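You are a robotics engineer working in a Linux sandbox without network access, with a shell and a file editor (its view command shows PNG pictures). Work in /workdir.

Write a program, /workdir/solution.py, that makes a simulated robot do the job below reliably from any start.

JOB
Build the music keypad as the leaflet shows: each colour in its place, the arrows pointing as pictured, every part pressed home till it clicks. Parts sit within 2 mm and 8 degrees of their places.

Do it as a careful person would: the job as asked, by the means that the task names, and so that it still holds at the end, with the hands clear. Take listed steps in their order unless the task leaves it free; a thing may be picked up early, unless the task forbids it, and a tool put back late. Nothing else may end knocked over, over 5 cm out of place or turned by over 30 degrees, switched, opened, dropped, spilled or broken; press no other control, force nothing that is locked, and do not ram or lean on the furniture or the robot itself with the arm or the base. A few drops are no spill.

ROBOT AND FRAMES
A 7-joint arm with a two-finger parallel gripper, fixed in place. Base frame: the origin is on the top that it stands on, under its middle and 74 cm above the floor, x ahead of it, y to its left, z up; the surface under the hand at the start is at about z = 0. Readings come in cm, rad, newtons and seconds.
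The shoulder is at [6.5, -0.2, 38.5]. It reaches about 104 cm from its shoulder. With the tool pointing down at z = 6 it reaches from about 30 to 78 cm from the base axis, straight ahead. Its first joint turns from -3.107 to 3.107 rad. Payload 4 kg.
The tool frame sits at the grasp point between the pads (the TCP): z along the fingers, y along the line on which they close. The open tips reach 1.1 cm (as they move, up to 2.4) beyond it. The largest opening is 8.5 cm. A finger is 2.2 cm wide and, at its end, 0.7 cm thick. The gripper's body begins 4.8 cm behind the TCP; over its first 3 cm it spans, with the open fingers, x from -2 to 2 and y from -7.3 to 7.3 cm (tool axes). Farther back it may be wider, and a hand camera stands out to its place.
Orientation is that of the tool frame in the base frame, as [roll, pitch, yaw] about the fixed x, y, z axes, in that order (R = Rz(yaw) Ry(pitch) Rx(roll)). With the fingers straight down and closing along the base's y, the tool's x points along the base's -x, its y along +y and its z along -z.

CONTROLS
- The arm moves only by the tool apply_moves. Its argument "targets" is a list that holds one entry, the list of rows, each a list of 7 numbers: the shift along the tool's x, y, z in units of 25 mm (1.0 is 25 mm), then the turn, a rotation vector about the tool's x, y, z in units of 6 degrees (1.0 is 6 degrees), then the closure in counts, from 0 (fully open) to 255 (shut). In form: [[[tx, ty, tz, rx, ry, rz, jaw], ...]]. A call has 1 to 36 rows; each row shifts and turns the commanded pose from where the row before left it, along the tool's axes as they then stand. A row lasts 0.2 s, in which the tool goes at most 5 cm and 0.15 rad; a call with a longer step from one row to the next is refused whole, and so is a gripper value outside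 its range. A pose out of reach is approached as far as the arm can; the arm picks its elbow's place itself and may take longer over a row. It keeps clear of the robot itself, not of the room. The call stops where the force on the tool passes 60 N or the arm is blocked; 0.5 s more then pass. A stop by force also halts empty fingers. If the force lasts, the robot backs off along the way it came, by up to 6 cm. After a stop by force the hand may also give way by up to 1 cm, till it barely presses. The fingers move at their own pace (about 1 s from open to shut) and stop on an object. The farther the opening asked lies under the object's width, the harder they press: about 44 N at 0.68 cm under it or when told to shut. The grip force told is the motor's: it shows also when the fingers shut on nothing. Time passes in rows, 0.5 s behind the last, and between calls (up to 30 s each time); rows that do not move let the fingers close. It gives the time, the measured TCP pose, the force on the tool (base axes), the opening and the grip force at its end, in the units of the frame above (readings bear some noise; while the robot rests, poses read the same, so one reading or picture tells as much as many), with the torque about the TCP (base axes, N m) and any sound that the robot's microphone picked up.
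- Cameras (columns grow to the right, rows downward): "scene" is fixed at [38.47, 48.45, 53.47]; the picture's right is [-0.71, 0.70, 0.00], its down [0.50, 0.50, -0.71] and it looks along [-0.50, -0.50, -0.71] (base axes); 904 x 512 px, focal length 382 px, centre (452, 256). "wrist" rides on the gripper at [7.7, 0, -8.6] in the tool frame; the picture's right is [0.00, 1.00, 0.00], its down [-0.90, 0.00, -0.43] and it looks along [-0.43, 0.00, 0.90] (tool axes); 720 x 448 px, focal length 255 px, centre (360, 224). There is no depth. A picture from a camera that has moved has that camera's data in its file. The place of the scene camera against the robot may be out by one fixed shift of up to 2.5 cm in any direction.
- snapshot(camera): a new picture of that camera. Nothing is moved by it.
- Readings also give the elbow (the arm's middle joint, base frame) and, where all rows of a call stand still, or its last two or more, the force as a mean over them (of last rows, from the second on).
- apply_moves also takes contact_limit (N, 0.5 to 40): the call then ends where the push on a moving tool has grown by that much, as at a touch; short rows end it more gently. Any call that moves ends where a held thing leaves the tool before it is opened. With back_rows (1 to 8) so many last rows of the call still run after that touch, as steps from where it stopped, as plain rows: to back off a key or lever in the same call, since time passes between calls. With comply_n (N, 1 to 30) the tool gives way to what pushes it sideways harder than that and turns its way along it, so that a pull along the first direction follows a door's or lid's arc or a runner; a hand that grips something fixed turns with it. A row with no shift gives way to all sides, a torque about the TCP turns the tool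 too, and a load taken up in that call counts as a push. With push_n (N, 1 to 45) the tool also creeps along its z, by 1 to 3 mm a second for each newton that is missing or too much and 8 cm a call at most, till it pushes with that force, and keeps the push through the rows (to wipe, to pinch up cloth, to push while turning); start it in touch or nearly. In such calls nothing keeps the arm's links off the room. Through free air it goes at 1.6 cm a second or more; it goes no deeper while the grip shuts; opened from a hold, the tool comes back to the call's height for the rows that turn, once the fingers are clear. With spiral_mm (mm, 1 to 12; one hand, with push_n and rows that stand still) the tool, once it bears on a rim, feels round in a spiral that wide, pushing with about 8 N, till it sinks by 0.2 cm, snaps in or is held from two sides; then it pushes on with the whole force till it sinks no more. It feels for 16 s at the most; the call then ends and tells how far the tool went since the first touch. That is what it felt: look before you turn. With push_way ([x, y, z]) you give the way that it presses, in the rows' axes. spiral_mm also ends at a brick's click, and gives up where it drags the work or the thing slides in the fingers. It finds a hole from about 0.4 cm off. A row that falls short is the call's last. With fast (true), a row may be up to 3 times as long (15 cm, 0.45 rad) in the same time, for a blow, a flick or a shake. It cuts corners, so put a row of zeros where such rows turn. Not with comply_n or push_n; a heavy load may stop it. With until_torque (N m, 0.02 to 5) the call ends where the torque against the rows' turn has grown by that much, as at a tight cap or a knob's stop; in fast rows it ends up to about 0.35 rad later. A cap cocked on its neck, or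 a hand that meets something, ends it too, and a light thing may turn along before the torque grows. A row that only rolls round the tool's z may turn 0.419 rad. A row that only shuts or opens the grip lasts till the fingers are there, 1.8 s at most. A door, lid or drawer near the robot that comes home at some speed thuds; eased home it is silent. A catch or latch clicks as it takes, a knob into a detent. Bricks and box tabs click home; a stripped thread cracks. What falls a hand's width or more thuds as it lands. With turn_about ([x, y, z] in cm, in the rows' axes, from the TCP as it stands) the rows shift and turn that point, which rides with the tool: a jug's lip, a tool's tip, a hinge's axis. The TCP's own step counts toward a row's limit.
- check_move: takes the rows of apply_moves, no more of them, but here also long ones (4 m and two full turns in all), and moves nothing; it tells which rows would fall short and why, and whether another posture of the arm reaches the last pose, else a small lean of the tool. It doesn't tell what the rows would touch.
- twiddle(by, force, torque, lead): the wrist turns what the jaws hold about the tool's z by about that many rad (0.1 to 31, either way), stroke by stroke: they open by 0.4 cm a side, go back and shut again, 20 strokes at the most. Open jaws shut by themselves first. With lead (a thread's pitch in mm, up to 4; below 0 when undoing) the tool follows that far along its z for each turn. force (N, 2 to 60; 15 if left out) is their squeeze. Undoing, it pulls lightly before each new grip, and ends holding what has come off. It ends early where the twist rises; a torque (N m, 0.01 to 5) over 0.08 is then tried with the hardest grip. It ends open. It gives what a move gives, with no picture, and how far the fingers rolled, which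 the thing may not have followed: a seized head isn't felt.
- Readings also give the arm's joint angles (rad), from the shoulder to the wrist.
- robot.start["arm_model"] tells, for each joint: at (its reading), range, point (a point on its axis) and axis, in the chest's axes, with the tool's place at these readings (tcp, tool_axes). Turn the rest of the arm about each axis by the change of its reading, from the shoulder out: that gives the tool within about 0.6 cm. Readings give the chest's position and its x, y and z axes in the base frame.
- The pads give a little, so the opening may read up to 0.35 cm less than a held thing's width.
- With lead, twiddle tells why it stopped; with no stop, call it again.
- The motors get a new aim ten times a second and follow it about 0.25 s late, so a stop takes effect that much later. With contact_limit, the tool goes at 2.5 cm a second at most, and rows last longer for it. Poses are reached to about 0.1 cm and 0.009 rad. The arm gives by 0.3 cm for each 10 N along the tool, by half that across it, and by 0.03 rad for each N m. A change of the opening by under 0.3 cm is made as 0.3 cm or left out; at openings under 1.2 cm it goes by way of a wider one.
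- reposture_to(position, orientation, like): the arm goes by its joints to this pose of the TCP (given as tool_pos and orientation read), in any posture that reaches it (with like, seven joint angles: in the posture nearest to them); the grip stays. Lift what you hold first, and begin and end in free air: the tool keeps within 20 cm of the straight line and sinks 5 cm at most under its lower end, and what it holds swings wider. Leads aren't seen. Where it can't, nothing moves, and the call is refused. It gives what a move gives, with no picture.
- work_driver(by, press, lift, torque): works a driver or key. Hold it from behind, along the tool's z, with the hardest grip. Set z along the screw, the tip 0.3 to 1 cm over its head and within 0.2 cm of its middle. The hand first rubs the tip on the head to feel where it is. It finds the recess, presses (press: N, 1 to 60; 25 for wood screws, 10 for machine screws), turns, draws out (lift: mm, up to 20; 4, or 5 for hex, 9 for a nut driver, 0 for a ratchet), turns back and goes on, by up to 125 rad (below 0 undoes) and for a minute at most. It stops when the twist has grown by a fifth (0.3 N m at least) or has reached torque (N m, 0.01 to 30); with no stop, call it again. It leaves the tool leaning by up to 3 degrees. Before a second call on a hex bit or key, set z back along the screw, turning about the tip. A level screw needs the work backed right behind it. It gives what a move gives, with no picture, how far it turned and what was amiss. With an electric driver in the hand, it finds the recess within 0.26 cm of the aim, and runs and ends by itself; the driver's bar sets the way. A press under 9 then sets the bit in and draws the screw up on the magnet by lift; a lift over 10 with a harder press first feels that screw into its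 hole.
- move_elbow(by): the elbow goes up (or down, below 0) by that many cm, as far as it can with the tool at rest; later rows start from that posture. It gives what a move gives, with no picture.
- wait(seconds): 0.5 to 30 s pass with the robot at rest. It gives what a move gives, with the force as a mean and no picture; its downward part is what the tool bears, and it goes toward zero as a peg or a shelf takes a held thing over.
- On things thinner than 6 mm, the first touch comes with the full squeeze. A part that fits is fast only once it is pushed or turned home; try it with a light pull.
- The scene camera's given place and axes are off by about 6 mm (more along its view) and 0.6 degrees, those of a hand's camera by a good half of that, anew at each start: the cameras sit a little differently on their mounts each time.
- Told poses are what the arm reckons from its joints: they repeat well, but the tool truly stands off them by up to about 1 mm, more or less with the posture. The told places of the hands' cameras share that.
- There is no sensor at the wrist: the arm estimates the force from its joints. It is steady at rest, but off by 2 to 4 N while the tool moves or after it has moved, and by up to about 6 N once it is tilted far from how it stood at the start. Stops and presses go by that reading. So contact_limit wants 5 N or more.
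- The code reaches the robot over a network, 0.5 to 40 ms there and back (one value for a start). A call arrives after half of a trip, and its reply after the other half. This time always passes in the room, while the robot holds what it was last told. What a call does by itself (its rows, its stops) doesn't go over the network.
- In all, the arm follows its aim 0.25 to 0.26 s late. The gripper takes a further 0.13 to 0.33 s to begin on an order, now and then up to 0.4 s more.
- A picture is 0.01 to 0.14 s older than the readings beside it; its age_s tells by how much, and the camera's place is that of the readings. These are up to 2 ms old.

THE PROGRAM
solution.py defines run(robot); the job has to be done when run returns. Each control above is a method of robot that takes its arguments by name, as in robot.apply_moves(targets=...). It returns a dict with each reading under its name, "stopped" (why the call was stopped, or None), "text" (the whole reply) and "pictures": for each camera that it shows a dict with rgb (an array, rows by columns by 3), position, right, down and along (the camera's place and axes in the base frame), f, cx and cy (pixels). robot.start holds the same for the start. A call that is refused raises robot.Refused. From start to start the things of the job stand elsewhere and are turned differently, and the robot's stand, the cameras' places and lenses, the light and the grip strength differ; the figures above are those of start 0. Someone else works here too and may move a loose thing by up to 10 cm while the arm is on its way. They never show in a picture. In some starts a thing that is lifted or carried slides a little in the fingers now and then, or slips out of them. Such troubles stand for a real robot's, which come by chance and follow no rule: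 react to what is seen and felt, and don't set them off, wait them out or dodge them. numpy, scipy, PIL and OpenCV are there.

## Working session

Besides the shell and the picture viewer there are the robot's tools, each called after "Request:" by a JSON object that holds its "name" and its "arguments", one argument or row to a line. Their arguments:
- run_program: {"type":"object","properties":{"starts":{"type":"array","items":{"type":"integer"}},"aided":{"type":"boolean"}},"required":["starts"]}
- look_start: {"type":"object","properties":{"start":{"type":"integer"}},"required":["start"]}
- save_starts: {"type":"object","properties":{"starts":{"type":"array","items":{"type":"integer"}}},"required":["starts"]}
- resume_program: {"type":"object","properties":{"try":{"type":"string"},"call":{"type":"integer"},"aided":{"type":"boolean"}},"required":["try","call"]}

Start 0 reads:
t: 0.0
tool_pos: [20.27, 41.73, 33.8]
orientation: [-3.141, 0.0, 3.142]
contact_force: [0.0, 0.0, 0.0]
wrist_torque: [0.0, 0.0, 0.0]
grip_width: 8.53
grip_force: 0.1
joint angles: [1.185, 0.379, -0.073, 1.614, 0.03, 1.15, 1.876]
elbow: [12.3, 14.09, 77.61]
chest position: [-0.02, 0.0, 38.48]
chest axes: [[1.0, -0.0001, 0.0], [0.0001, 1.0, 0.0], [0.0, 0.0, 1.0]]
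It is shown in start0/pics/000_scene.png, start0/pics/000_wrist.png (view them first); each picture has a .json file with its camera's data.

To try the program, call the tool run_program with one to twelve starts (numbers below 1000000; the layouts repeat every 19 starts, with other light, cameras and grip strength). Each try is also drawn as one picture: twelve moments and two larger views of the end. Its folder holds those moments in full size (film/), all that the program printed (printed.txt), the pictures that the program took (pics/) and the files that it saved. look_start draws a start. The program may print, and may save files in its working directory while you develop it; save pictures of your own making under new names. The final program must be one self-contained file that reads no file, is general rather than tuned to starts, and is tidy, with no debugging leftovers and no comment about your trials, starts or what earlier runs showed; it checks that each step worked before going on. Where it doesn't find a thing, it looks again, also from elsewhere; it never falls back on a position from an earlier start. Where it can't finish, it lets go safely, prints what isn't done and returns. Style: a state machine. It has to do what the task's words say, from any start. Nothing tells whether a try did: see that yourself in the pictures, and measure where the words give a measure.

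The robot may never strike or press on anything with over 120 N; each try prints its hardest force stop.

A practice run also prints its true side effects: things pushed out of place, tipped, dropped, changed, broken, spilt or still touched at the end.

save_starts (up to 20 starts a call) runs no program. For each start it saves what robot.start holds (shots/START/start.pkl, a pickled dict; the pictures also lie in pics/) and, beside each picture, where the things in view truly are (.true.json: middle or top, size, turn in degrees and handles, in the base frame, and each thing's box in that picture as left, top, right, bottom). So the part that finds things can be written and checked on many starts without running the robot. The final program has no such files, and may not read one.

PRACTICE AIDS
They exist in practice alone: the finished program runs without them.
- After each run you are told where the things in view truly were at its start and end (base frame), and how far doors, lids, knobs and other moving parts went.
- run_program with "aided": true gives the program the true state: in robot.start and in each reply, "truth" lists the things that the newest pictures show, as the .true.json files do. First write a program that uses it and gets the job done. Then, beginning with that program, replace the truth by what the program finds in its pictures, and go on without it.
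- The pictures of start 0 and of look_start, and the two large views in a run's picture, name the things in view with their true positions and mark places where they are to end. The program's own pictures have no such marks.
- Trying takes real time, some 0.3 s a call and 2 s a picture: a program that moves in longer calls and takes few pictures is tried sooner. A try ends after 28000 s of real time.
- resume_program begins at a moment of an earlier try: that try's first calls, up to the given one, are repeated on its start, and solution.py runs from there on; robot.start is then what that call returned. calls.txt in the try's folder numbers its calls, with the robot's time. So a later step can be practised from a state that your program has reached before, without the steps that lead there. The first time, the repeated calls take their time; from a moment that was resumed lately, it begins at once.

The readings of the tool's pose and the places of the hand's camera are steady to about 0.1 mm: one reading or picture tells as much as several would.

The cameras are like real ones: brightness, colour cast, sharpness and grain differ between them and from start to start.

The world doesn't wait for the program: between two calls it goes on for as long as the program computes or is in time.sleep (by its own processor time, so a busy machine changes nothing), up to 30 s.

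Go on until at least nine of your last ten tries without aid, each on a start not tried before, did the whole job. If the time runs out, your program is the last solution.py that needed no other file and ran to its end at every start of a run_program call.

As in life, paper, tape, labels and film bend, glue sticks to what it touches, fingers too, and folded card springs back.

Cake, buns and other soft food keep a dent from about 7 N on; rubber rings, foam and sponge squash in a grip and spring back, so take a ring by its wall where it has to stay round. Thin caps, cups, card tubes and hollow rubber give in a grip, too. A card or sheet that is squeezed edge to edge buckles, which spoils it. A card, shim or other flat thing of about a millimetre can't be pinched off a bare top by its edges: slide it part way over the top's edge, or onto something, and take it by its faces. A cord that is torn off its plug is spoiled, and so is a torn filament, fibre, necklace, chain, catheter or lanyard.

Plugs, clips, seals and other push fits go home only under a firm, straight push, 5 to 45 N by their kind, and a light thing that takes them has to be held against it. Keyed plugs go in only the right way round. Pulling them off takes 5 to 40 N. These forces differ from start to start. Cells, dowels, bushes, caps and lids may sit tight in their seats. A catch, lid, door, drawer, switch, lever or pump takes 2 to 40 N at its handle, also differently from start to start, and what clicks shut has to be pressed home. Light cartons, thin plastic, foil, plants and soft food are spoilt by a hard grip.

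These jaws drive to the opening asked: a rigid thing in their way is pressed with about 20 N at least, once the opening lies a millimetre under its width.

```bash
cd /workdir; ls -laR . | head -50; cat start0/pics/*.json; nproc; python3 -V; python3 -c "import cv2, scipy, numpy; print(cv2.__version__, scipy.__version__, numpy.__version__)"
```

```text
.:
total 16
drwxr-xr-x  4 agent agent 4096 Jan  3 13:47 .
drwxr-xr-x 22 root  root  4096 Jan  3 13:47 ..
drwxr-xr-x  2 agent agent 4096 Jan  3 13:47 pics
drwxr-xr-x  3 agent agent 4096 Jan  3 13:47 start0

./pics:
total 8
drwxr-xr-x 2 agent agent 4096 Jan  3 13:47 .
drwxr-xr-x 4 agent agent 4096 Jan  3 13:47 ..

./start0:
total 12
drwxr-xr-x 3 agent agent 4096 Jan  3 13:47 .
drwxr-xr-x 4 agent agent 4096 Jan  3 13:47 ..
drwxr-xr-x 2 agent agent 4096 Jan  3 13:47 pics

./start0/pics:
total 1108
drwxr-xr-x 2 agent agent   4096 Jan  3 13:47 .
drwxr-xr-x 3 agent agent   4096 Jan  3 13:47 ..
-rw-r--r-- 1 agent agent    193 Jan  1  1970 000_scene.json
-rw-r--r-- 1 agent agent 692732 Jan  1  1970 000_scene.png
-rw-r--r-- 1 agent agent    192 Jan  1  1970 000_wrist.json
-rw-r--r-- 1 agent agent 418029 Jan  1  1970 000_wrist.png
{"position": [38.47, 48.45, 53.47], "right": [-0.7122, 0.7019, 0.0], "down": [0.4967, 0.504, -0.7066], "along": [-0.496, -0.5033, -0.7076], "f": 382.1, "cx": 452.0, "cy": 256.0, "age_s": 0.086}{"position": [12.62, 41.58, 42.34], "right": [0.0005, 1.0, 0.0008], "down": [0.9029, -0.0008, 0.4298], "along": [0.4298, 0.0005, -0.9029], "f": 255.2, "cx": 360.0, "cy": 224.0, "age_s": 0.031}2
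Python 3.13.15
4.12.0 1.16.1 2.3.5
```

View /workdir/start0/pics/000_scene.png

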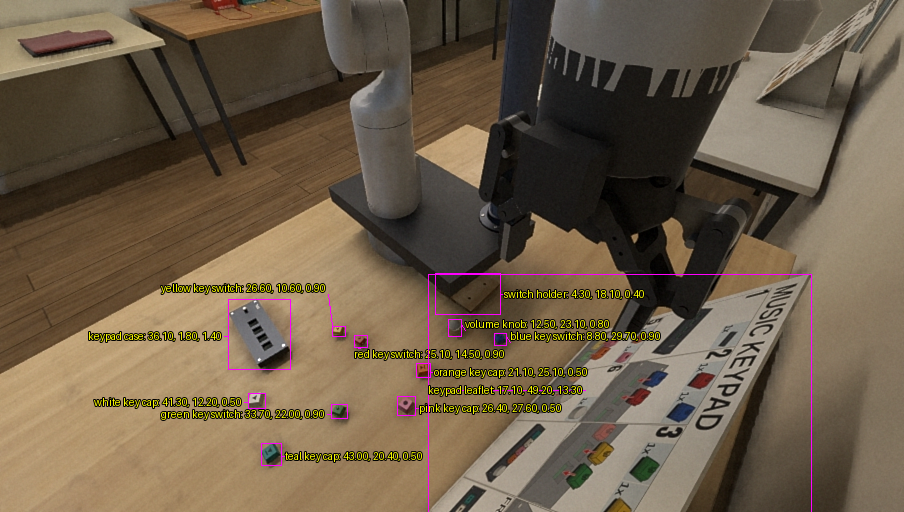

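View /workdir/start0/pics/000_wrist.png

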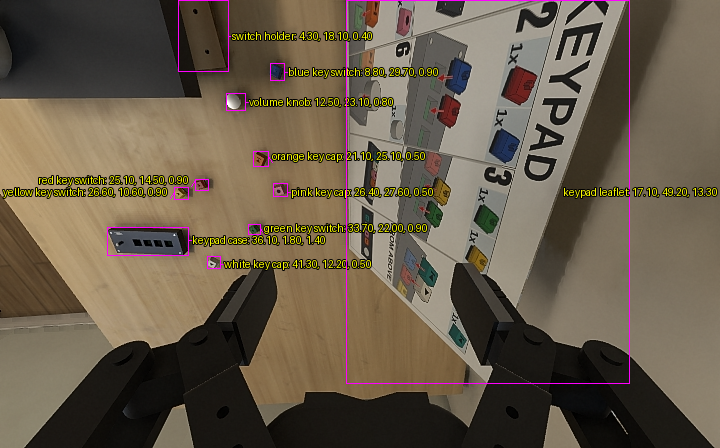

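Request:
{"name": "save_starts", "arguments": {
  "starts": [0,1,2,3,4,5,6,7,8,9,10,11,12,13,14,15,16,17,18]
}}

```text
shots/0: start.pkl, pics/000_scene.true.json, pics/000_wrist.true.json
shots/1: start.pkl, pics/000_scene.true.json, pics/000_wrist.true.json
shots/2: start.pkl, pics/000_scene.true.json, pics/000_wrist.true.json
shots/3: start.pkl, pics/000_scene.true.json, pics/000_wrist.true.json
shots/4: start.pkl, pics/000_scene.true.json, pics/000_wrist.true.json
shots/5: start.pkl, pics/000_scene.true.json, pics/000_wrist.true.json
shots/6: start.pkl, pics/000_scene.true.json, pics/000_wrist.true.json
shots/7: start.pkl, pics/000_scene.true.json, pics/000_wrist.true.json
shots/8: start.pkl, pics/000_scene.true.json, pics/000_wrist.true.json
shots/9: start.pkl, pics/000_scene.true.json, pics/000_wrist.true.json
shots/10: start.pkl, pics/000_scene.true.json, pics/000_wrist.true.json
shots/11: start.pkl, pics/000_scene.true.json, pics/000_wrist.true.json
shots/12: start.pkl, pics/000_scene.true.json, pics/000_wrist.true.json
shots/13: start.pkl, pics/000_scene.true.json, pics/000_wrist.true.json
shots/14: start.pkl, pics/000_scene.true.json, pics/000_wrist.true.json
shots/15: start.pkl, pics/000_scene.true.json, pics/000_wrist.true.json
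shots/16: start.pkl, pics/000_scene.true.json, pics/000_wrist.true.json
shots/17: start.pkl, pics/000_scene.true.json, pics/000_wrist.true.json
shots/18: start.pkl, pics/000_scene.true.json, pics/000_wrist.true.json
```

Request:
{"name": "look_start", "arguments": {
  "start": 1
}}

```text
t: 0.0
tool_pos: [56.73, 17.49, 24.98]
orientation: [3.141, 0.0, 3.142]
contact_force: [0.0, 0.0, 0.0]
wrist_torque: [0.0, 0.0, 0.0]
grip_width: 8.53
grip_force: 0.0
joint angles: [-0.014, 0.768, -0.635, 1.393, 0.473, 1.134, 2.456]
elbow: [35.0, -1.1, 69.0]
chest position: [-0.01, 0.01, 38.46]
chest axes: [[1.0, -0.0002, 0.0], [0.0002, 1.0, 0.0], [0.0, 0.0, 1.0]]
pictures: runs/002_start1/pics/000_scene.png, runs/002_start1/pics/000_wrist.png
```

```bash
cd /workdir; ls -R shots/0; cat shots/0/pics/000_scene.true.json; echo; cat shots/0/pics/000_wrist.true.json; python3 -c "
import pickle
s=pickle.load(open('shots/0/start.pkl','rb'))
for k,v in s.items():
    if k!='pictures': print(k,':',v)
print({c:{k:(v if k!='rgb' else v.shape) for k,v in p.items()} for c,p in s['pictures'].items()})
"
```

```text
shots/0:
pics
start.pkl

shots/0/pics:
000_scene.json
000_scene.png
000_scene.true.json
000_wrist.json
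000_wrist.png
000_wrist.true.json
{"time_s": 0.0, "things": [{"name": "keypad case", "centre": [36.1, 1.8, 1.4], "size": [12.4, 4.8, 2.8], "yaw": -93.0, "tilt": 0, "foot_top_z": [0.0, 2.8], "box": [228, 299, 290, 369]}, {"name": "blue key switch", "centre": [8.8, 29.7, 0.9], "size": [1.6, 1.6, 1.8], "yaw": -116.0, "tilt": 0, "foot_top_z": [0.0, 1.8], "box": [494, 333, 506, 345]}, {"name": "teal key cap", "centre": [43.0, 20.4, 0.5], "size": [1.8, 1.8, 1.0], "yaw": 178.0, "tilt": 0, "foot_top_z": [0.0, 1.1], "box": [261, 443, 281, 465]}, {"name": "red key switch", "centre": [25.1, 14.5, 0.9], "size": [1.6, 1.6, 1.8], "yaw": -75.0, "tilt": 0, "foot_top_z": [0.0, 1.8], "box": [354, 335, 367, 347]}, {"name": "white key cap", "centre": [41.3, 12.2, 0.5], "size": [1.8, 1.8, 1.0], "yaw": -37.0, "tilt": 0, "foot_top_z": [0.0, 1.1], "box": [248, 393, 265, 408]}, {"name": "yellow key switch", "centre": [26.6, 10.6, 0.9], "size": [1.6, 1.6, 1.8], "yaw": 38.0, "tilt": 0, "foot_top_z": [0.0, 1.8], "box": [332, 326, 345, 336]}, {"name": "pink key cap", "centre": [26.4, 27.6, 0.5], "size": [1.8, 1.8, 1.0], "yaw": -165.0, "tilt": 0, "foot_top_z": [0.0, 1.1], "box": [397, 396, 415, 415]}, {"name": "green key switch", "centre": [33.7, 22.0, 0.9], "size": [1.6, 1.6, 1.8], "yaw": 27.0, "tilt": 0, "foot_top_z": [0.0, 1.8], "box": [331, 404, 347, 418]}, {"name": "orange key cap", "centre": [21.1, 25.1, 0.5], "size": [1.8, 1.8, 1.0], "yaw": 149.0, "tilt": 0, "foot_top_z": [0.0, 1.1], "box": [416, 363, 430, 377]}, {"name": "volume knob", "centre": [12.5, 23.1, 0.8], "size": [2.2, 2.2, 1.6], "yaw": -35.0, "tilt": 0, "foot_top_z": [0.0, 1.6], "box": [448, 319, 461, 336]}, {"name": "keypad leaflet", "centre": [17.1, 49.2, 13.3], "size": [42.0, 19.3, 26.5], "yaw": -1.0, "tilt": 0, "foot_top_z": [0.0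, 26.5], "box": [428, 274, 811, 512]}, {"name": "switch holder", "centre": [4.3, 18.1, 0.4], "size": [8.4, 8.4, 0.8], "yaw": 5.0, "tilt": 0, "foot_top_z": [0.0, 0.8], "box": [435, 273, 500, 314]}]}
{"time_s": 0.0, "things": [{"name": "keypad case", "centre": [36.1, 1.8, 1.4], "size": [12.4, 4.8, 2.8], "yaw": -93.0, "tilt": 0, "foot_top_z": [0.0, 2.8], "box": [107, 227, 188, 255]}, {"name": "blue key switch", "centre": [8.8, 29.7, 0.9], "size": [1.6, 1.6, 1.8], "yaw": -116.0, "tilt": 0, "foot_top_z": [0.0, 1.8], "box": [270, 63, 284, 80]}, {"name": "teal key cap", "centre": [43.0, 20.4, 0.5], "size": [1.8, 1.8, 1.0], "yaw": 178.0, "tilt": 0, "foot_top_z": [0.0, 1.1]}, {"name": "red key switch", "centre": [25.1, 14.5, 0.9], "size": [1.6, 1.6, 1.8], "yaw": -75.0, "tilt": 0, "foot_top_z": [0.0, 1.8], "box": [195, 179, 208, 190]}, {"name": "white key cap", "centre": [41.3, 12.2, 0.5], "size": [1.8, 1.8, 1.0], "yaw": -37.0, "tilt": 0, "foot_top_z": [0.0, 1.1], "box": [207, 256, 220, 268]}, {"name": "yellow key switch", "centre": [26.6, 10.6, 0.9], "size": [1.6, 1.6, 1.8], "yaw": 38.0, "tilt": 0, "foot_top_z": [0.0, 1.8], "box": [174, 187, 188, 199]}, {"name": "pink key cap", "centre": [26.4, 27.6, 0.5], "size": [1.8, 1.8, 1.0], "yaw": -165.0, "tilt": 0, "foot_top_z": [0.0, 1.1], "box": [273, 183, 287, 196]}, {"name": "green key switch", "centre": [33.7, 22.0, 0.9], "size": [1.6, 1.6, 1.8], "yaw": 27.0, "tilt": 0, "foot_top_z": [0.0, 1.8], "box": [248, 224, 260, 234]}, {"name": "orange key cap", "centre": [21.1, 25.1, 0.5], "size": [1.8, 1.8, 1.0], "yaw": 149.0, "tilt": 0, "foot_top_z": [0.0, 1.1], "box": [253, 151, 268, 166]}, {"name": "volume knob", "centre": [12.5, 23.1, 0.8], "size": [2.2, 2.2, 1.6], "yaw": -35.0, "tilt": 0, "foot_top_z": [0.0, 1.6], "box": [226, 93, 245, 110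]}, {"name": "keypad leaflet", "centre": [17.1, 49.2, 13.3], "size": [42.0, 19.3, 26.5], "yaw": -1.0, "tilt": 0, "foot_top_z": [0.0, 26.5], "box": [346, 0, 629, 383]}, {"name": "switch holder", "centre": [4.3, 18.1, 0.4], "size": [8.4, 8.4, 0.8], "yaw": 5.0, "tilt": 0, "foot_top_z": [0.0, 0.8], "box": [178, 0, 228, 71]}]}stopped : None
text : t: 0.0
tool_pos: [20.27, 41.73, 33.8]
orientation: [-3.141, 0.0, 3.142]
contact_force: [0.0, 0.0, 0.0]
wrist_torque: [0.0, 0.0, 0.0]
grip_width: 8.53
grip_force: 0.1
joint angles: [1.185, 0.379, -0.073, 1.614, 0.03, 1.15, 1.876]
elbow: [12.3, 14.09, 77.61]
chest position: [-0.02, 0.0, 38.48]
chest axes: [[1.0, -0.0001, 0.0], [0.0001, 1.0, 0.0], [0.0, 0.0, 1.0]]
t : 0.0
tool_pos : [20.27, 41.73, 33.8]
orientation : [-3.141, 0.0, 3.142]
contact_force : [0.0, 0.0, 0.0]
wrist_torque : [0.0, 0.0, 0.0]
grip_width : 8.53
grip_force : 0.1
joint angles : [1.185, 0.379, -0.073, 1.614, 0.03, 1.15, 1.876]
elbow : [12.3, 14.09, 77.61]
chest position : [-0.02, 0.0, 38.48]
chest axes : [[1.0, -0.0001, 0.0], [0.0001, 1.0, 0.0], [0.0, 0.0, 1.0]]
arm_model : {'at': [1.18595, 0.37804, -0.0733, 1.61495, 0.02932, 1.1493, 1.87553], 'range': [[-3.05433, 3.05433], [-2.19911, 2.19911], [-3.05433, 3.05433], [0.03491, 2.53073], [-3.05433, 3.05433], [-2.04204, 2.04204], [-3.05433, 3.05433]], 'point': [[6.0, 0.0, -12.83], [6.5, -0.2, 0.0], [10.0, 6.76, 19.56], [12.31, 14.15, 39.13], [17.42, 32.49, 30.62], [20.3, 41.72, 26.29], [20.28, 41.73, 9.55]], 'axis': [[0.0, 0.0, 1.0], [-0.9268, 0.3755, 0.0], [-0.1386, -0.3421, -0.9294], [-0.9499, 0.3114, 0.027], [-0.2738, -0.8706, 0.4088], [-0.9539, 0.3001, 0.0002], [0.0001, -0.0003, 1.0]], 'slides': [False, False, False, False, False, False, False], 'tcp': [20.28, 41.74, -4.66], 'tool_axes': [[-1.0, 0.0001, 0.0001], [0.0001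, 1.0, 0.0003], [-0.0001, 0.0003, -1.0]]}
{'scene': {'position': array([38.47, 48.45, 53.47]), 'right': array([-0.7122,  0.7019,  0.    ]), 'down': array([ 0.4967,  0.504 , -0.7066]), 'along': array([-0.496 , -0.5033, -0.7076]), 'f': 382.1, 'cx': 452.0, 'cy': 256.0, 'age_s': 0.086, 'rgb': (512, 904, 3)}, 'wrist': {'position': array([12.62, 41.58, 42.34]), 'right': array([5.e-04, 1.e+00, 8.e-04]), 'down': array([ 9.029e-01, -8.000e-04,  4.298e-01]), 'along': array([ 4.298e-01,  5.000e-04, -9.029e-01]), 'f': 255.2, 'cx': 360.0, 'cy': 224.0, 'age_s': 0.031, 'rgb': (448, 720, 3)}}
```

View /workdir/runs/002_start1/pics/000_scene.png

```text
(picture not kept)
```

View /workdir/runs/002_start1/pics/000_wrist.png

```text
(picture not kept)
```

```bash
cd /workdir; cat > lst.py <<'E'
import json,pickle,numpy as np
for i in range(19):
    s=pickle.load(open(f'shots/{i}/start.pkl','rb'))
    th={}
    for c in('scene','wrist'):
        for t in json.load(open(f'shots/{i}/pics/000_{c}.true.json'))['things']: th[t['name']]=t
    print('==',i,s['tool_pos'],s['orientation'],s['joint angles'],'chest',s['chest position'],'scene',s['pictures']['scene']['position'],s['pictures']['scene']['f'],s['pictures']['wrist']['f'],s['pictures']['scene']['rgb'].shape,s['pictures']['wrist']['rgb'].shape)
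    for n,t in sorted(th.items()):
        print('   ',n,t['centre'],t['size'],t['yaw'],t['tilt'],'r=%.0f'%np.hypot(*t['centre'][:2]), [k for k in t if k not in('name','centre','size','yaw','tilt','box','foot_top_z')])
E
python3 lst.py
```

```text
== 0 [20.27, 41.73, 33.8] [-3.141, 0.0, 3.142] [1.185, 0.379, -0.073, 1.614, 0.03, 1.15, 1.876] chest [-0.02, 0.0, 38.48] scene [38.47 48.45 53.47] 382.1 255.2 (512, 904, 3) (448, 720, 3)
    blue key switch [8.8, 29.7, 0.9] [1.6, 1.6, 1.8] -116.0 0 r=31 []
    green key switch [33.7, 22.0, 0.9] [1.6, 1.6, 1.8] 27.0 0 r=40 []
    keypad case [36.1, 1.8, 1.4] [12.4, 4.8, 2.8] -93.0 0 r=36 []
    keypad leaflet [17.1, 49.2, 13.3] [42.0, 19.3, 26.5] -1.0 0 r=52 []
    orange key cap [21.1, 25.1, 0.5] [1.8, 1.8, 1.0] 149.0 0 r=33 []
    pink key cap [26.4, 27.6, 0.5] [1.8, 1.8, 1.0] -165.0 0 r=38 []
    red key switch [25.1, 14.5, 0.9] [1.6, 1.6, 1.8] -75.0 0 r=29 []
    switch holder [4.3, 18.1, 0.4] [8.4, 8.4, 0.8] 5.0 0 r=19 []
    teal key cap [43.0, 20.4, 0.5] [1.8, 1.8, 1.0] 178.0 0 r=48 []
    volume knob [12.5, 23.1, 0.8] [2.2, 2.2, 1.6] -35.0 0 r=26 []
    white key cap [41.3, 12.2, 0.5] [1.8, 1.8, 1.0] -37.0 0 r=43 []
    yellow key switch [26.6, 10.6, 0.9] [1.6, 1.6, 1.8] 38.0 0 r=29 []
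== 1 [56.73, 17.49, 24.98] [3.141, 0.0, 3.142] [-0.014, 0.768, -0.635, 1.393, 0.473, 1.134, 2.456] chest [-0.01, 0.01, 38.46] scene [  6.8  -48.34  53.78] 402.3 255.2 (512, 904, 3) (448, 720, 3)
    blue key switch [58.1, 33.4, 0.9] [1.6, 1.6, 1.8] 76.0 0 r=67 []
    green key switch [50.8, 32.6, 0.9] [1.6, 1.6, 1.8] -72.0 0 r=60 []
    keypad case [71.8, 16.2, 1.4] [12.4, 4.8, 2.8] 154.0 0 r=74 []
    keypad leaflet [37.3, 38.7, 13.3] [42.0, 19.3, 26.5] 37.0 0 r=54 []
    orange key cap [67.9, 31.0, 0.5] [1.8, 1.8, 1.0] -132.0 0 r=75 []
    pink key cap [46.1, 17.0, 0.5] [1.8, 1.8, 1.0] -74.0 0 r=49 []
    red key switch [54.9, 23.4, 0.9] [1.6, 1.6, 1.8] -151.0 0 r=60 []
    switch holder [40.7, 10.1, 0.4] [8.4, 8.4, 0.8] 40.0 0 r=42 []
    teal key cap [61.5, 1.7, 0.5] [1.8, 1.8, 1.0] -19.0 0 r=62 []
    volume knob [58.0, 11.9, 0.8] [2.2, 2.2, 1.6] -11.0 0 r=59 []
    white key cap [62.1, 21.5, 0.5] [1.8, 1.8, 1.0] -98.0 0 r=66 []
    yellow key switch [59.6, 17.5, 0.9] [1.6, 1.6, 1.8] -15.0 0 r=62 []
== 2 [45.23, 19.93, 30.95] [3.14, 0.002, 3.138] [0.075, 0.469, -0.576, 1.662, 0.281, 1.093, 2.409] chest [-0.01, 0.0, 38.48] scene [ 24.38 -49.05  69.93] 277.7 255.2 (512, 904, 3) (448, 720, 3)
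    blue key switch [55.1, 16.2, 0.9] [1.6, 1.6, 1.8] 66.0 0 r=57 []
    green key switch [24.8, -1.2, 0.9] [1.6, 1.6, 1.8] -138.0 0 r=25 []
    keypad case [45.3, 9.5, 1.4] [12.4, 4.8, 2.8] -101.0 0 r=46 []
    keypad leaflet [29.4, 44.0, 13.3] [42.0, 19.3, 26.5] 6.0 0 r=53 []
    orange key cap [29.6, 20.0, 0.5] [1.8, 1.8, 1.0] 161.0 0 r=36 []
    pink key cap [49.4, 19.7, 0.5] [1.8, 1.8, 1.0] -37.0 0 r=53 []
    red key switch [13.4, 27.0, 0.9] [1.6, 1.6, 1.8] -18.0 0 r=30 []
    switch holder [19.1, 14.5, 0.4] [8.4, 8.4, 0.8] -2.0 0 r=24 []
    teal key cap [50.8, 24.3, 0.5] [1.8, 1.8, 1.0] 26.0 0 r=56 []
    volume knob [56.7, -3.4, 0.8] [2.2, 2.2, 1.6] -173.0 0 r=57 []
    white key cap [59.2, 23.5, 0.5] [1.8, 1.8, 1.0] -156.0 0 r=64 []
    yellow key switch [34.7, 11.6, 0.9] [1.6, 1.6, 1.8] 84.0 0 r=37 []
== 3 [41.83, 34.67, 24.65] [3.142, 0.0, 3.14] [0.7, 0.607, -0.108, 1.56, 0.073, 0.979, 2.313] chest [-0.0, -0.0, 38.48] scene [ 6.18 49.87 68.8 ] 404.7 255.2 (512, 904, 3) (448, 720, 3)
    blue key switch [3.0, 24.2, 0.9] [1.6, 1.6, 1.8] -142.0 0 r=24 []
    green key switch [22.3, 9.0, 0.9] [1.6, 1.6, 1.8] 79.0 0 r=24 []
    keypad case [26.6, 29.5, 1.4] [12.4, 4.8, 2.8] -117.0 0 r=40 []
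    keypad leaflet [33.1, 47.7, 13.3] [42.0, 19.3, 26.5] -6.0 0 r=58 []
    orange key cap [33.2, -3.8, 0.5] [1.8, 1.8, 1.0] 172.0 0 r=33 []
    pink key cap [58.7, 10.0, 0.5] [1.8, 1.8, 1.0] -36.0 0 r=60 []
    red key switch [30.9, 19.1, 0.9] [1.6, 1.6, 1.8] 39.0 0 r=36 []
    switch holder [12.2, 17.5, 0.4] [8.4, 8.4, 0.8] -6.0 0 r=21 []
    teal key cap [37.1, 5.2, 0.5] [1.8, 1.8, 1.0] 96.0 0 r=37 []
    volume knob [31.1, 14.0, 0.8] [2.2, 2.2, 1.6] 57.0 0 r=34 []
    white key cap [23.6, 16.9, 0.5] [1.8, 1.8, 1.0] 118.0 0 r=29 []
    yellow key switch [29.5, 9.3, 0.9] [1.6, 1.6, 1.8] 58.0 0 r=31 []
== 4 [54.24, -2.77, 30.51] [3.141, 0.0, -3.14] [0.672, 0.883, 1.449, 1.56, -0.88, 1.484, -2.327] chest [0.01, -0.01, 38.48] scene [  4.55 -62.39  54.07] 317.5 255.2 (512, 904, 3) (448, 720, 3)
    green key switch [55.2, 6.0, 0.9] [1.6, 1.6, 1.8] 12.0 0 r=56 []
    keypad case [37.4, 15.9, 1.4] [12.4, 4.8, 2.8] 23.0 0 r=41 []
    orange key cap [58.7, 15.1, 0.5] [1.8, 1.8, 1.0] -83.0 0 r=61 []
    pink key cap [49.5, 14.0, 0.5] [1.8, 1.8, 1.0] 86.0 0 r=51 []
    red key switch [49.6, 9.2, 0.9] [1.6, 1.6, 1.8] 99.0 0 r=50 []
    teal key cap [36.9, -5.9, 0.5] [1.8, 1.8, 1.0] -69.0 0 r=37 []
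    volume knob [40.5, 2.9, 0.8] [2.2, 2.2, 1.6] -34.0 0 r=41 []
    white key cap [35.1, 5.1, 0.5] [1.8, 1.8, 1.0] 148.0 0 r=35 []
    yellow key switch [47.8, 21.8, 0.9] [1.6, 1.6, 1.8] 99.0 0 r=53 []
== 5 [10.13, 44.46, 24.42] [3.14, 0.0, -3.142] [1.403, 0.51, -0.103, 1.752, 0.065, 0.883, 1.607] chest [-0.01, 0.0, 38.48] scene [38.47 49.46 53.03] 392.1 255.2 (512, 904, 3) (448, 720, 3)
    blue key switch [25.2, 14.3, 0.9] [1.6, 1.6, 1.8] 113.0 0 r=29 []
    green key switch [16.0, 10.2, 0.9] [1.6, 1.6, 1.8] -49.0 0 r=19 []
    keypad case [26.5, 22.4, 1.4] [12.4, 4.8, 2.8] -7.0 0 r=35 []
    keypad leaflet [8.2, 47.2, 13.3] [42.0, 19.3, 26.5] 4.0 0 r=48 []
    orange key cap [39.4, 37.3, 0.5] [1.8, 1.8, 1.0] -68.0 0 r=54 []
    pink key cap [16.4, 21.7, 0.5] [1.8, 1.8, 1.0] -107.0 0 r=27 []
    red key switch [36.7, 22.9, 0.9] [1.6, 1.6, 1.8] 79.0 0 r=43 []
    switch holder [4.9, 18.8, 0.4] [8.4, 8.4, 0.8] 5.0 0 r=19 []
    teal key cap [45.6, 2.1, 0.5] [1.8, 1.8, 1.0] -27.0 0 r=46 []
    volume knob [31.3, 32.8, 0.8] [2.2, 2.2, 1.6] 13.0 0 r=45 []
    white key cap [38.8, 27.6, 0.5] [1.8, 1.8, 1.0] -132.0 0 r=48 []
    yellow key switch [32.5, 11.2, 0.9] [1.6, 1.6, 1.8] -111.0 0 r=34 []
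== 6 [6.17, -51.76, 32.44] [-3.14, 0.0, -3.141] [-1.388, 0.562, 0.307, 1.375, -0.171, 1.229, -1.435] chest [0.01, -0.01, 38.47] scene [ 21.6  -64.05  52.74] 276.5 255.2 (512, 904, 3) (448, 720, 3)
    blue key switch [19.2, -38.4, 0.9] [1.6, 1.6, 1.8] 54.0 0 r=43 []
    green key switch [6.8, -36.1, 0.9] [1.6, 1.6, 1.8] -142.0 0 r=37 []
    keypad case [34.0, -22.0, 1.4] [12.4, 4.8, 2.8] -75.0 0 r=40 []
    orange key cap [19.9, -47.1, 0.5] [1.8, 1.8, 1.0] -164.0 0 r=51 []
    pink key cap [8.6, -49.7, 0.5] [1.8, 1.8, 1.0] -144.0 0 r=50 []
    red key switch [23.0, -37.2, 0.9] [1.6, 1.6, 1.8] -85.0 0 r=44 []
    teal key cap [3.5, -26.7, 0.5] [1.8, 1.8, 1.0] 17.0 0 r=27 []
    volume knob [31.5, -43.0, 0.8] [2.2, 2.2, 1.6] 16.0 0 r=53 []
    white key cap [20.5, -23.1, 0.5] [1.8, 1.8, 1.0] -48.0 0 r=31 []
    yellow key switch [14.6, -29.6, 0.9] [1.6, 1.6, 1.8] 13.0 0 r=33 []
== 7 [53.55, 2.32, 25.52] [-3.142, 0.002, 3.141] [-0.546, 0.799, -1.047, 1.613, 0.738, 1.173, 2.47] chest [0.0, -0.02, 38.48] scene [ 23.65 -62.93  54.07] 398.2 255.2 (512, 904, 3) (448, 720, 3)
    blue key switch [51.0, -3.1, 0.9] [1.6, 1.6, 1.8] 99.0 0 r=51 []
    green key switch [38.3, 12.6, 0.9] [1.6, 1.6, 1.8] 83.0 0 r=40 []
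    keypad case [57.3, 6.4, 1.4] [12.4, 4.8, 2.8] 21.0 0 r=58 []
    keypad leaflet [50.2, 29.4, 13.3] [42.0, 19.3, 26.5] 0.0 0 r=58 []
    orange key cap [48.8, -16.1, 0.5] [1.8, 1.8, 1.0] -75.0 0 r=51 []
    pink key cap [75.6, -5.2, 0.5] [1.8, 1.8, 1.0] 46.0 0 r=76 []
    red key switch [68.4, -1.9, 0.9] [1.6, 1.6, 1.8] 67.0 0 r=68 []
    switch holder [39.9, 2.7, 0.4] [8.4, 8.4, 0.8] 0.0 0 r=40 []
    teal key cap [72.3, 12.6, 0.5] [1.8, 1.8, 1.0] -179.0 0 r=73 []
    volume knob [55.1, -4.1, 0.8] [2.2, 2.2, 1.6] -68.0 0 r=55 []
    white key cap [54.5, -9.8, 0.5] [1.8, 1.8, 1.0] -62.0 0 r=55 []
    yellow key switch [69.2, 8.6, 0.9] [1.6, 1.6, 1.8] -107.0 0 r=70 []
== 8 [2.17, -47.27, 34.37] [-3.142, 0.0, -3.142] [-1.611, 0.442, 0.066, 1.494, -0.03, 1.208, -1.461] chest [-0.0, 0.0, 38.48] scene [ 21.11 -64.82  68.7 ] 408.1 255.2 (512, 904, 3) (448, 720, 3)
    blue key switch [25.5, -9.8, 0.9] [1.6, 1.6, 1.8] 1.0 0 r=27 []
    green key switch [19.8, -9.1, 0.9] [1.6, 1.6, 1.8] 125.0 0 r=22 []
    keypad case [14.6, -31.6, 1.4] [12.4, 4.8, 2.8] -56.0 0 r=35 []
    orange key cap [44.5, -33.0, 0.5] [1.8, 1.8, 1.0] -43.0 0 r=55 []
    pink key cap [20.7, -18.1, 0.5] [1.8, 1.8, 1.0] -69.0 0 r=27 []
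    red key switch [28.2, -13.1, 0.9] [1.6, 1.6, 1.8] 6.0 0 r=31 []
    teal key cap [41.0, -26.0, 0.5] [1.8, 1.8, 1.0] -106.0 0 r=49 []
    volume knob [27.3, -4.1, 0.8] [2.2, 2.2, 1.6] 114.0 0 r=28 []
    white key cap [24.9, -28.7, 0.5] [1.8, 1.8, 1.0] 128.0 0 r=38 []
    yellow key switch [38.7, -14.2, 0.9] [1.6, 1.6, 1.8] -21.0 0 r=41 []
== 9 [39.38, 23.11, 29.2] [-3.141, 0.0, 3.141] [0.325, 0.386, -0.377, 1.805, 0.168, 0.981, 2.372] chest [0.01, 0.0, 38.49] scene [23.26 49.45 68.89] 407.2 255.2 (512, 904, 3) (448, 720, 3)
    blue key switch [51.9, 27.6, 0.9] [1.6, 1.6, 1.8] -100.0 0 r=59 []
    green key switch [48.4, 24.3, 0.9] [1.6, 1.6, 1.8] -106.0 0 r=54 []
    keypad case [47.9, 38.9, 1.4] [12.4, 4.8, 2.8] -68.0 0 r=62 []
    orange key cap [43.0, 27.2, 0.5] [1.8, 1.8, 1.0] -110.0 0 r=51 []
    pink key cap [61.4, 21.0, 0.5] [1.8, 1.8, 1.0] 178.0 0 r=65 []
    red key switch [53.1, 17.0, 0.9] [1.6, 1.6, 1.8] 117.0 0 r=56 []
    switch holder [35.0, 27.3, 0.4] [8.4, 8.4, 0.8] 5.0 0 r=44 []
    teal key cap [57.1, 18.2, 0.5] [1.8, 1.8, 1.0] -178.0 0 r=60 []
    volume knob [68.2, 17.9, 0.8] [2.2, 2.2, 1.6] 43.0 0 r=71 []
    white key cap [58.7, 45.7, 0.5] [1.8, 1.8, 1.0] -105.0 0 r=74 []
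    yellow key switch [59.8, 32.8, 0.9] [1.6, 1.6, 1.8] -78.0 0 r=68 []
== 10 [14.56, 39.77, 31.51] [3.14, 0.0, -3.14] [1.258, 0.332, -0.129, 1.77, 0.049, 1.04, 1.738] chest [0.0, 0.01, 38.5] scene [ 39.48 -62.13  54.63] 348.0 255.2 (512, 904, 3) (448, 720, 3)
    blue key switch [32.9, 21.3, 0.9] [1.6, 1.6, 1.8] 151.0 0 r=39 []
    green key switch [40.0, 16.6, 0.9] [1.6, 1.6, 1.8] -166.0 0 r=43 []
    keypad case [44.7, 32.0, 1.4] [12.4, 4.8, 2.8] -168.0 0 r=55 []
    keypad leaflet [42.2, 50.0, 13.3] [42.0, 19.3, 26.5] -8.0 0 r=65 []
    orange key cap [24.6, 32.6, 0.5] [1.8, 1.8, 1.0] 27.0 0 r=41 []
    pink key cap [54.4, 28.0, 0.5] [1.8, 1.8, 1.0] 39.0 0 r=61 []
    red key switch [37.1, 7.2, 0.9] [1.6, 1.6, 1.8] 87.0 0 r=38 []
    switch holder [22.1, 22.3, 0.4] [8.4, 8.4, 0.8] -4.0 0 r=31 []
    teal key cap [41.9, 1.2, 0.5] [1.8, 1.8, 1.0] 28.0 0 r=42 []
    volume knob [63.6, 17.5, 0.8] [2.2, 2.2, 1.6] -113.0 0 r=66 []
    white key cap [47.1, 7.8, 0.5] [1.8, 1.8, 1.0] -11.0 0 r=48 []
    yellow key switch [57.9, 18.7, 0.9] [1.6, 1.6, 1.8] 174.0 0 r=61 []
== 11 [36.15, 38.04, 33.53] [3.142, 0.002, 3.14] [0.822, 0.48, -0.119, 1.466, 0.059, 1.197, 2.19] chest [0.0, 0.01, 38.49] scene [ 41.69 -48.1   69.91] 312.6 255.2 (512, 904, 3) (448, 720, 3)
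    blue key switch [34.9, 13.9, 0.9] [1.6, 1.6, 1.8] 48.0 0 r=38 []
    green key switch [35.5, 19.8, 0.9] [1.6, 1.6, 1.8] 13.0 0 r=41 []
    keypad case [23.1, 32.9, 1.4] [12.4, 4.8, 2.8] 98.0 0 r=40 []
    keypad leaflet [30.9, 54.1, 13.3] [42.0, 19.3, 26.5] 6.0 0 r=62 []
    orange key cap [53.9, 26.8, 0.5] [1.8, 1.8, 1.0] -111.0 0 r=60 []
    pink key cap [47.2, 15.6, 0.5] [1.8, 1.8, 1.0] -177.0 0 r=50 []
    red key switch [30.4, 14.1, 0.9] [1.6, 1.6, 1.8] 61.0 0 r=34 []
    switch holder [11.3, 25.4, 0.4] [8.4, 8.4, 0.8] 0.0 0 r=28 []
    teal key cap [30.2, 29.0, 0.5] [1.8, 1.8, 1.0] -140.0 0 r=42 []
    volume knob [38.3, 25.9, 0.8] [2.2, 2.2, 1.6] -62.0 0 r=46 []
    white key cap [34.5, 33.9, 0.5] [1.8, 1.8, 1.0] 49.0 0 r=48 []
    yellow key switch [23.4, 12.1, 0.9] [1.6, 1.6, 1.8] -83.0 0 r=26 []
== 12 [50.48, -26.76, 29.47] [-3.142, 0.0, 3.141] [-0.253, 0.614, 0.492, 1.426, -0.3, 1.176, -2.356] chest [-0.01, 0.02, 38.47] scene [ 23.64 -48.15  53.8 ] 417.0 255.2 (512, 904, 3) (448, 720, 3)
    blue key switch [29.5, 12.7, 0.9] [1.6, 1.6, 1.8] 179.0 0 r=32 []
    green key switch [25.7, 12.5, 0.9] [1.6, 1.6, 1.8] 133.0 0 r=29 []
    keypad case [33.8, 24.9, 1.4] [12.4, 4.8, 2.8] 57.0 0 r=42 []
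    orange key cap [46.4, 6.3, 0.5] [1.8, 1.8, 1.0] -2.0 0 r=47 []
    pink key cap [51.5, 23.0, 0.5] [1.8, 1.8, 1.0] 108.0 0 r=56 []
    red key switch [19.7, -3.6, 0.9] [1.6, 1.6, 1.8] 67.0 0 r=20 []
    teal key cap [52.4, 7.3, 0.5] [1.8, 1.8, 1.0] 128.0 0 r=53 []
    volume knob [33.8, 9.8, 0.8] [2.2, 2.2, 1.6] -150.0 0 r=35 []
    white key cap [44.6, -3.2, 0.5] [1.8, 1.8, 1.0] 71.0 0 r=45 []
    yellow key switch [27.5, 6.6, 0.9] [1.6, 1.6, 1.8] -82.0 0 r=28 []
== 13 [57.99, -7.44, 24.09] [3.141, 0.0, 3.142] [0.304, 0.761, 0.794, 1.489, -0.572, 1.134, -2.545] chest [-0.01, 0.01, 38.48] scene [ 41.72 -62.57  54.86] 371.0 255.2 (512, 904, 3) (448, 720, 3)
    blue key switch [46.4, 27.8, 0.9] [1.6, 1.6, 1.8] 98.0 0 r=54 []
    green key switch [66.6, 34.8, 0.9] [1.6, 1.6, 1.8] -15.0 0 r=75 []
    keypad case [39.6, 34.5, 1.4] [12.4, 4.8, 2.8] -116.0 0 r=53 []
    orange key cap [60.4, 50.9, 0.5] [1.8, 1.8, 1.0] -118.0 0 r=79 []
    pink key cap [54.0, 35.9, 0.5] [1.8, 1.8, 1.0] -88.0 0 r=65 []
    red key switch [44.5, 20.2, 0.9] [1.6, 1.6, 1.8] 3.0 0 r=49 []
    switch holder [34.4, 18.0, 0.4] [8.4, 8.4, 0.8] 49.0 0 r=39 []
    teal key cap [47.1, 13.4, 0.5] [1.8, 1.8, 1.0] 59.0 0 r=49 []
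    volume knob [50.7, 49.8, 0.8] [2.2, 2.2, 1.6] 36.0 0 r=71 []
    white key cap [49.8, 30.3, 0.5] [1.8, 1.8, 1.0] 38.0 0 r=58 []
    yellow key switch [53.0, 23.8, 0.9] [1.6, 1.6, 1.8] -97.0 0 r=58 []
== 14 [-15.05, -43.44, 24.92] [3.142, 0.0, -3.142] [-1.997, 0.565, 0.042, 1.62, -0.028, 0.958, -1.093] chest [0.01, 0.01, 38.48] scene [ 37.9  -64.49  69.44] 379.6 255.2 (512, 904, 3) (448, 720, 3)
    blue key switch [28.7, -22.6, 0.9] [1.6, 1.6, 1.8] 91.0 0 r=37 []
    green key switch [-2.0, -40.7, 0.9] [1.6, 1.6, 1.8] -5.0 0 r=41 []
    keypad case [18.3, -33.5, 1.4] [12.4, 4.8, 2.8] -67.0 0 r=38 []
    orange key cap [8.2, -38.0, 0.5] [1.8, 1.8, 1.0] 78.0 0 r=39 []
    pink key cap [19.4, -52.8, 0.5] [1.8, 1.8, 1.0] -7.0 0 r=56 []
    red key switch [27.4, -31.8, 0.9] [1.6, 1.6, 1.8] -96.0 0 r=42 []
    teal key cap [16.7, -48.7, 0.5] [1.8, 1.8, 1.0] 23.0 0 r=51 []
    volume knob [10.2, -59.7, 0.8] [2.2, 2.2, 1.6] 137.0 0 r=61 []
    white key cap [6.8, -26.0, 0.5] [1.8, 1.8, 1.0] 71.0 0 r=27 []
    yellow key switch [25.4, -40.9, 0.9] [1.6, 1.6, 1.8] -23.0 0 r=48 []
== 15 [21.3, -44.52, 28.55] [-3.142, 0.0, 3.14] [-1.192, 0.494, 0.077, 1.611, -0.042, 1.038, -1.862] chest [-0.01, -0.0, 38.49] scene [22.73 47.26 54.44] 405.5 255.2 (512, 904, 3) (448, 720, 3)
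    blue key switch [36.6, -12.9, 0.9] [1.6, 1.6, 1.8] -9.0 0 r=39 []
    green key switch [19.8, -16.9, 0.9] [1.6, 1.6, 1.8] 162.0 0 r=26 []
    keypad case [28.4, -48.0, 1.4] [12.4, 4.8, 2.8] -117.0 0 r=56 []
    keypad leaflet [54.9, -23.9, 13.3] [42.0, 19.3, 26.5] -93.0 0 r=60 []
    orange key cap [17.2, -45.5, 0.5] [1.8, 1.8, 1.0] 176.0 0 r=49 []
    pink key cap [18.6, -21.0, 0.5] [1.8, 1.8, 1.0] 7.0 0 r=28 []
    red key switch [18.6, -25.9, 0.9] [1.6, 1.6, 1.8] -46.0 0 r=32 []
    teal key cap [29.4, -21.8, 0.5] [1.8, 1.8, 1.0] 131.0 0 r=37 []
    volume knob [38.4, -24.5, 0.8] [2.2, 2.2, 1.6] 36.0 0 r=46 []
    white key cap [31.1, -1.7, 0.5] [1.8, 1.8, 1.0] -103.0 0 r=31 []
    yellow key switch [28.6, -28.2, 0.9] [1.6, 1.6, 1.8] 171.0 0 r=40 []
== 16 [27.98, 46.57, 28.46] [3.14, 0.0, -3.14] [1.052, 0.595, -0.122, 1.443, 0.077, 1.108, 1.955] chest [-0.0, -0.01, 38.48] scene [ 5.68 48.93 68.84] 399.4 255.2 (512, 904, 3) (448, 720, 3)
    blue key switch [2.0, 23.4, 0.9] [1.6, 1.6, 1.8] 19.0 0 r=23 []
    green key switch [22.2, 34.0, 0.9] [1.6, 1.6, 1.8] -51.0 0 r=41 []
    keypad case [34.9, 14.5, 1.4] [12.4, 4.8, 2.8] 51.0 0 r=38 []
    keypad leaflet [21.4, 52.6, 13.3] [42.0, 19.3, 26.5] 9.0 0 r=57 []
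    orange key cap [52.6, 19.4, 0.5] [1.8, 1.8, 1.0] 39.0 0 r=56 []
    pink key cap [59.0, 26.5, 0.5] [1.8, 1.8, 1.0] 122.0 0 r=65 []
    red key switch [43.2, 28.4, 0.9] [1.6, 1.6, 1.8] 31.0 0 r=52 []
    switch holder [15.3, 22.7, 0.4] [8.4, 8.4, 0.8] 3.0 0 r=27 []
    teal key cap [48.0, 13.4, 0.5] [1.8, 1.8, 1.0] 74.0 0 r=50 []
    volume knob [30.6, 24.2, 0.8] [2.2, 2.2, 1.6] 128.0 0 r=39 []
    white key cap [50.4, 25.4, 0.5] [1.8, 1.8, 1.0] 139.0 0 r=56 []
    yellow key switch [45.5, 23.6, 0.9] [1.6, 1.6, 1.8] -1.0 0 r=51 []
== 17 [50.84, 19.21, 33.91] [3.14, 0.002, -3.142] [0.0, 0.567, -0.668, 1.435, 0.358, 1.262, 2.44] chest [0.0, 0.02, 38.49] scene [ 7.54 51.03 54.23] 274.5 255.2 (512, 904, 3) (448, 720, 3)
    blue key switch [30.5, 47.0, 0.9] [1.6, 1.6, 1.8] 9.0 0 r=56 []
    green key switch [59.1, 20.6, 0.9] [1.6, 1.6, 1.8] 37.0 0 r=63 []
    keypad case [56.5, 45.5, 1.4] [12.4, 4.8, 2.8] 120.0 0 r=73 []
    orange key cap [44.7, 42.1, 0.5] [1.8, 1.8, 1.0] -37.0 0 r=61 []
    pink key cap [72.7, 24.4, 0.5] [1.8, 1.8, 1.0] -166.0 0 r=77 []
    red key switch [49.1, 36.4, 0.9] [1.6, 1.6, 1.8] 145.0 0 r=61 []
    switch holder [31.7, 32.0, 0.4] [8.4, 8.4, 0.8] 2.0 0 r=45 []
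    teal key cap [41.0, 32.5, 0.5] [1.8, 1.8, 1.0] -173.0 0 r=52 []
    volume knob [58.4, 30.7, 0.8] [2.2, 2.2, 1.6] 124.0 0 r=66 []
    white key cap [60.4, 14.1, 0.5] [1.8, 1.8, 1.0] 166.0 0 r=62 []
    yellow key switch [48.5, 30.7, 0.9] [1.6, 1.6, 1.8] -93.0 0 r=57 []
== 18 [41.32, 30.5, 28.16] [-3.142, 0.0, -3.14] [0.599, 0.501, -0.164, 1.623, 0.093, 1.023, 2.351] chest [0.01, 0.0, 38.48] scene [ 21.02 -48.32  69.26] 411.8 255.2 (512, 904, 3) (448, 720, 3)
    blue key switch [17.8, 26.2, 0.9] [1.6, 1.6, 1.8] 164.0 0 r=32 []
    green key switch [30.2, 5.2, 0.9] [1.6, 1.6, 1.8] -17.0 0 r=31 []
    keypad case [32.8, 31.6, 1.4] [12.4, 4.8, 2.8] 12.0 0 r=46 []
    keypad leaflet [26.9, 52.6, 13.3] [42.0, 19.3, 26.5] -4.0 0 r=59 []
    orange key cap [23.2, 31.8, 0.5] [1.8, 1.8, 1.0] -52.0 0 r=39 []
    pink key cap [56.8, 30.1, 0.5] [1.8, 1.8, 1.0] -134.0 0 r=64 []
    red key switch [32.9, 23.4, 0.9] [1.6, 1.6, 1.8] -94.0 0 r=40 []
    switch holder [8.7, 22.3, 0.4] [8.4, 8.4, 0.8] 6.0 0 r=24 []
    teal key cap [18.1, 22.7, 0.5] [1.8, 1.8, 1.0] 90.0 0 r=29 []
    volume knob [31.1, 16.5, 0.8] [2.2, 2.2, 1.6] -14.0 0 r=35 []
    white key cap [31.3, 10.3, 0.5] [1.8, 1.8, 1.0] -161.0 0 r=33 []
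    yellow key switch [16.2, 13.1, 0.9] [1.6, 1.6, 1.8] 22.0 0 r=21 []
```

```bash
cd /workdir; mkdir -p v; cat > mont.py <<'E'
import pickle,numpy as np,cv2
for c in('scene','wrist'):
  for g in range(4):
    ims=[]
    for i in range(g*6,min(19,g*6+6)):
        s=pickle.load(open(f'shots/{i}/start.pkl','rb'))
        im=s['pictures'][c]['rgb'][:,:,::-1].copy()
        cv2.putText(im,str(i),(10,30),0,1,(0,255,255),2)
        ims.append(im)
    while len(ims)<6: ims.append(np.zeros_like(ims[0]))
    cv2.imwrite(f'v/m_{c}_{g}.png',np.vstack([np.hstack(ims[k:k+2]) for k in(0,2,4)]))
E
python3 mont.py
```

```text
(no output)
```

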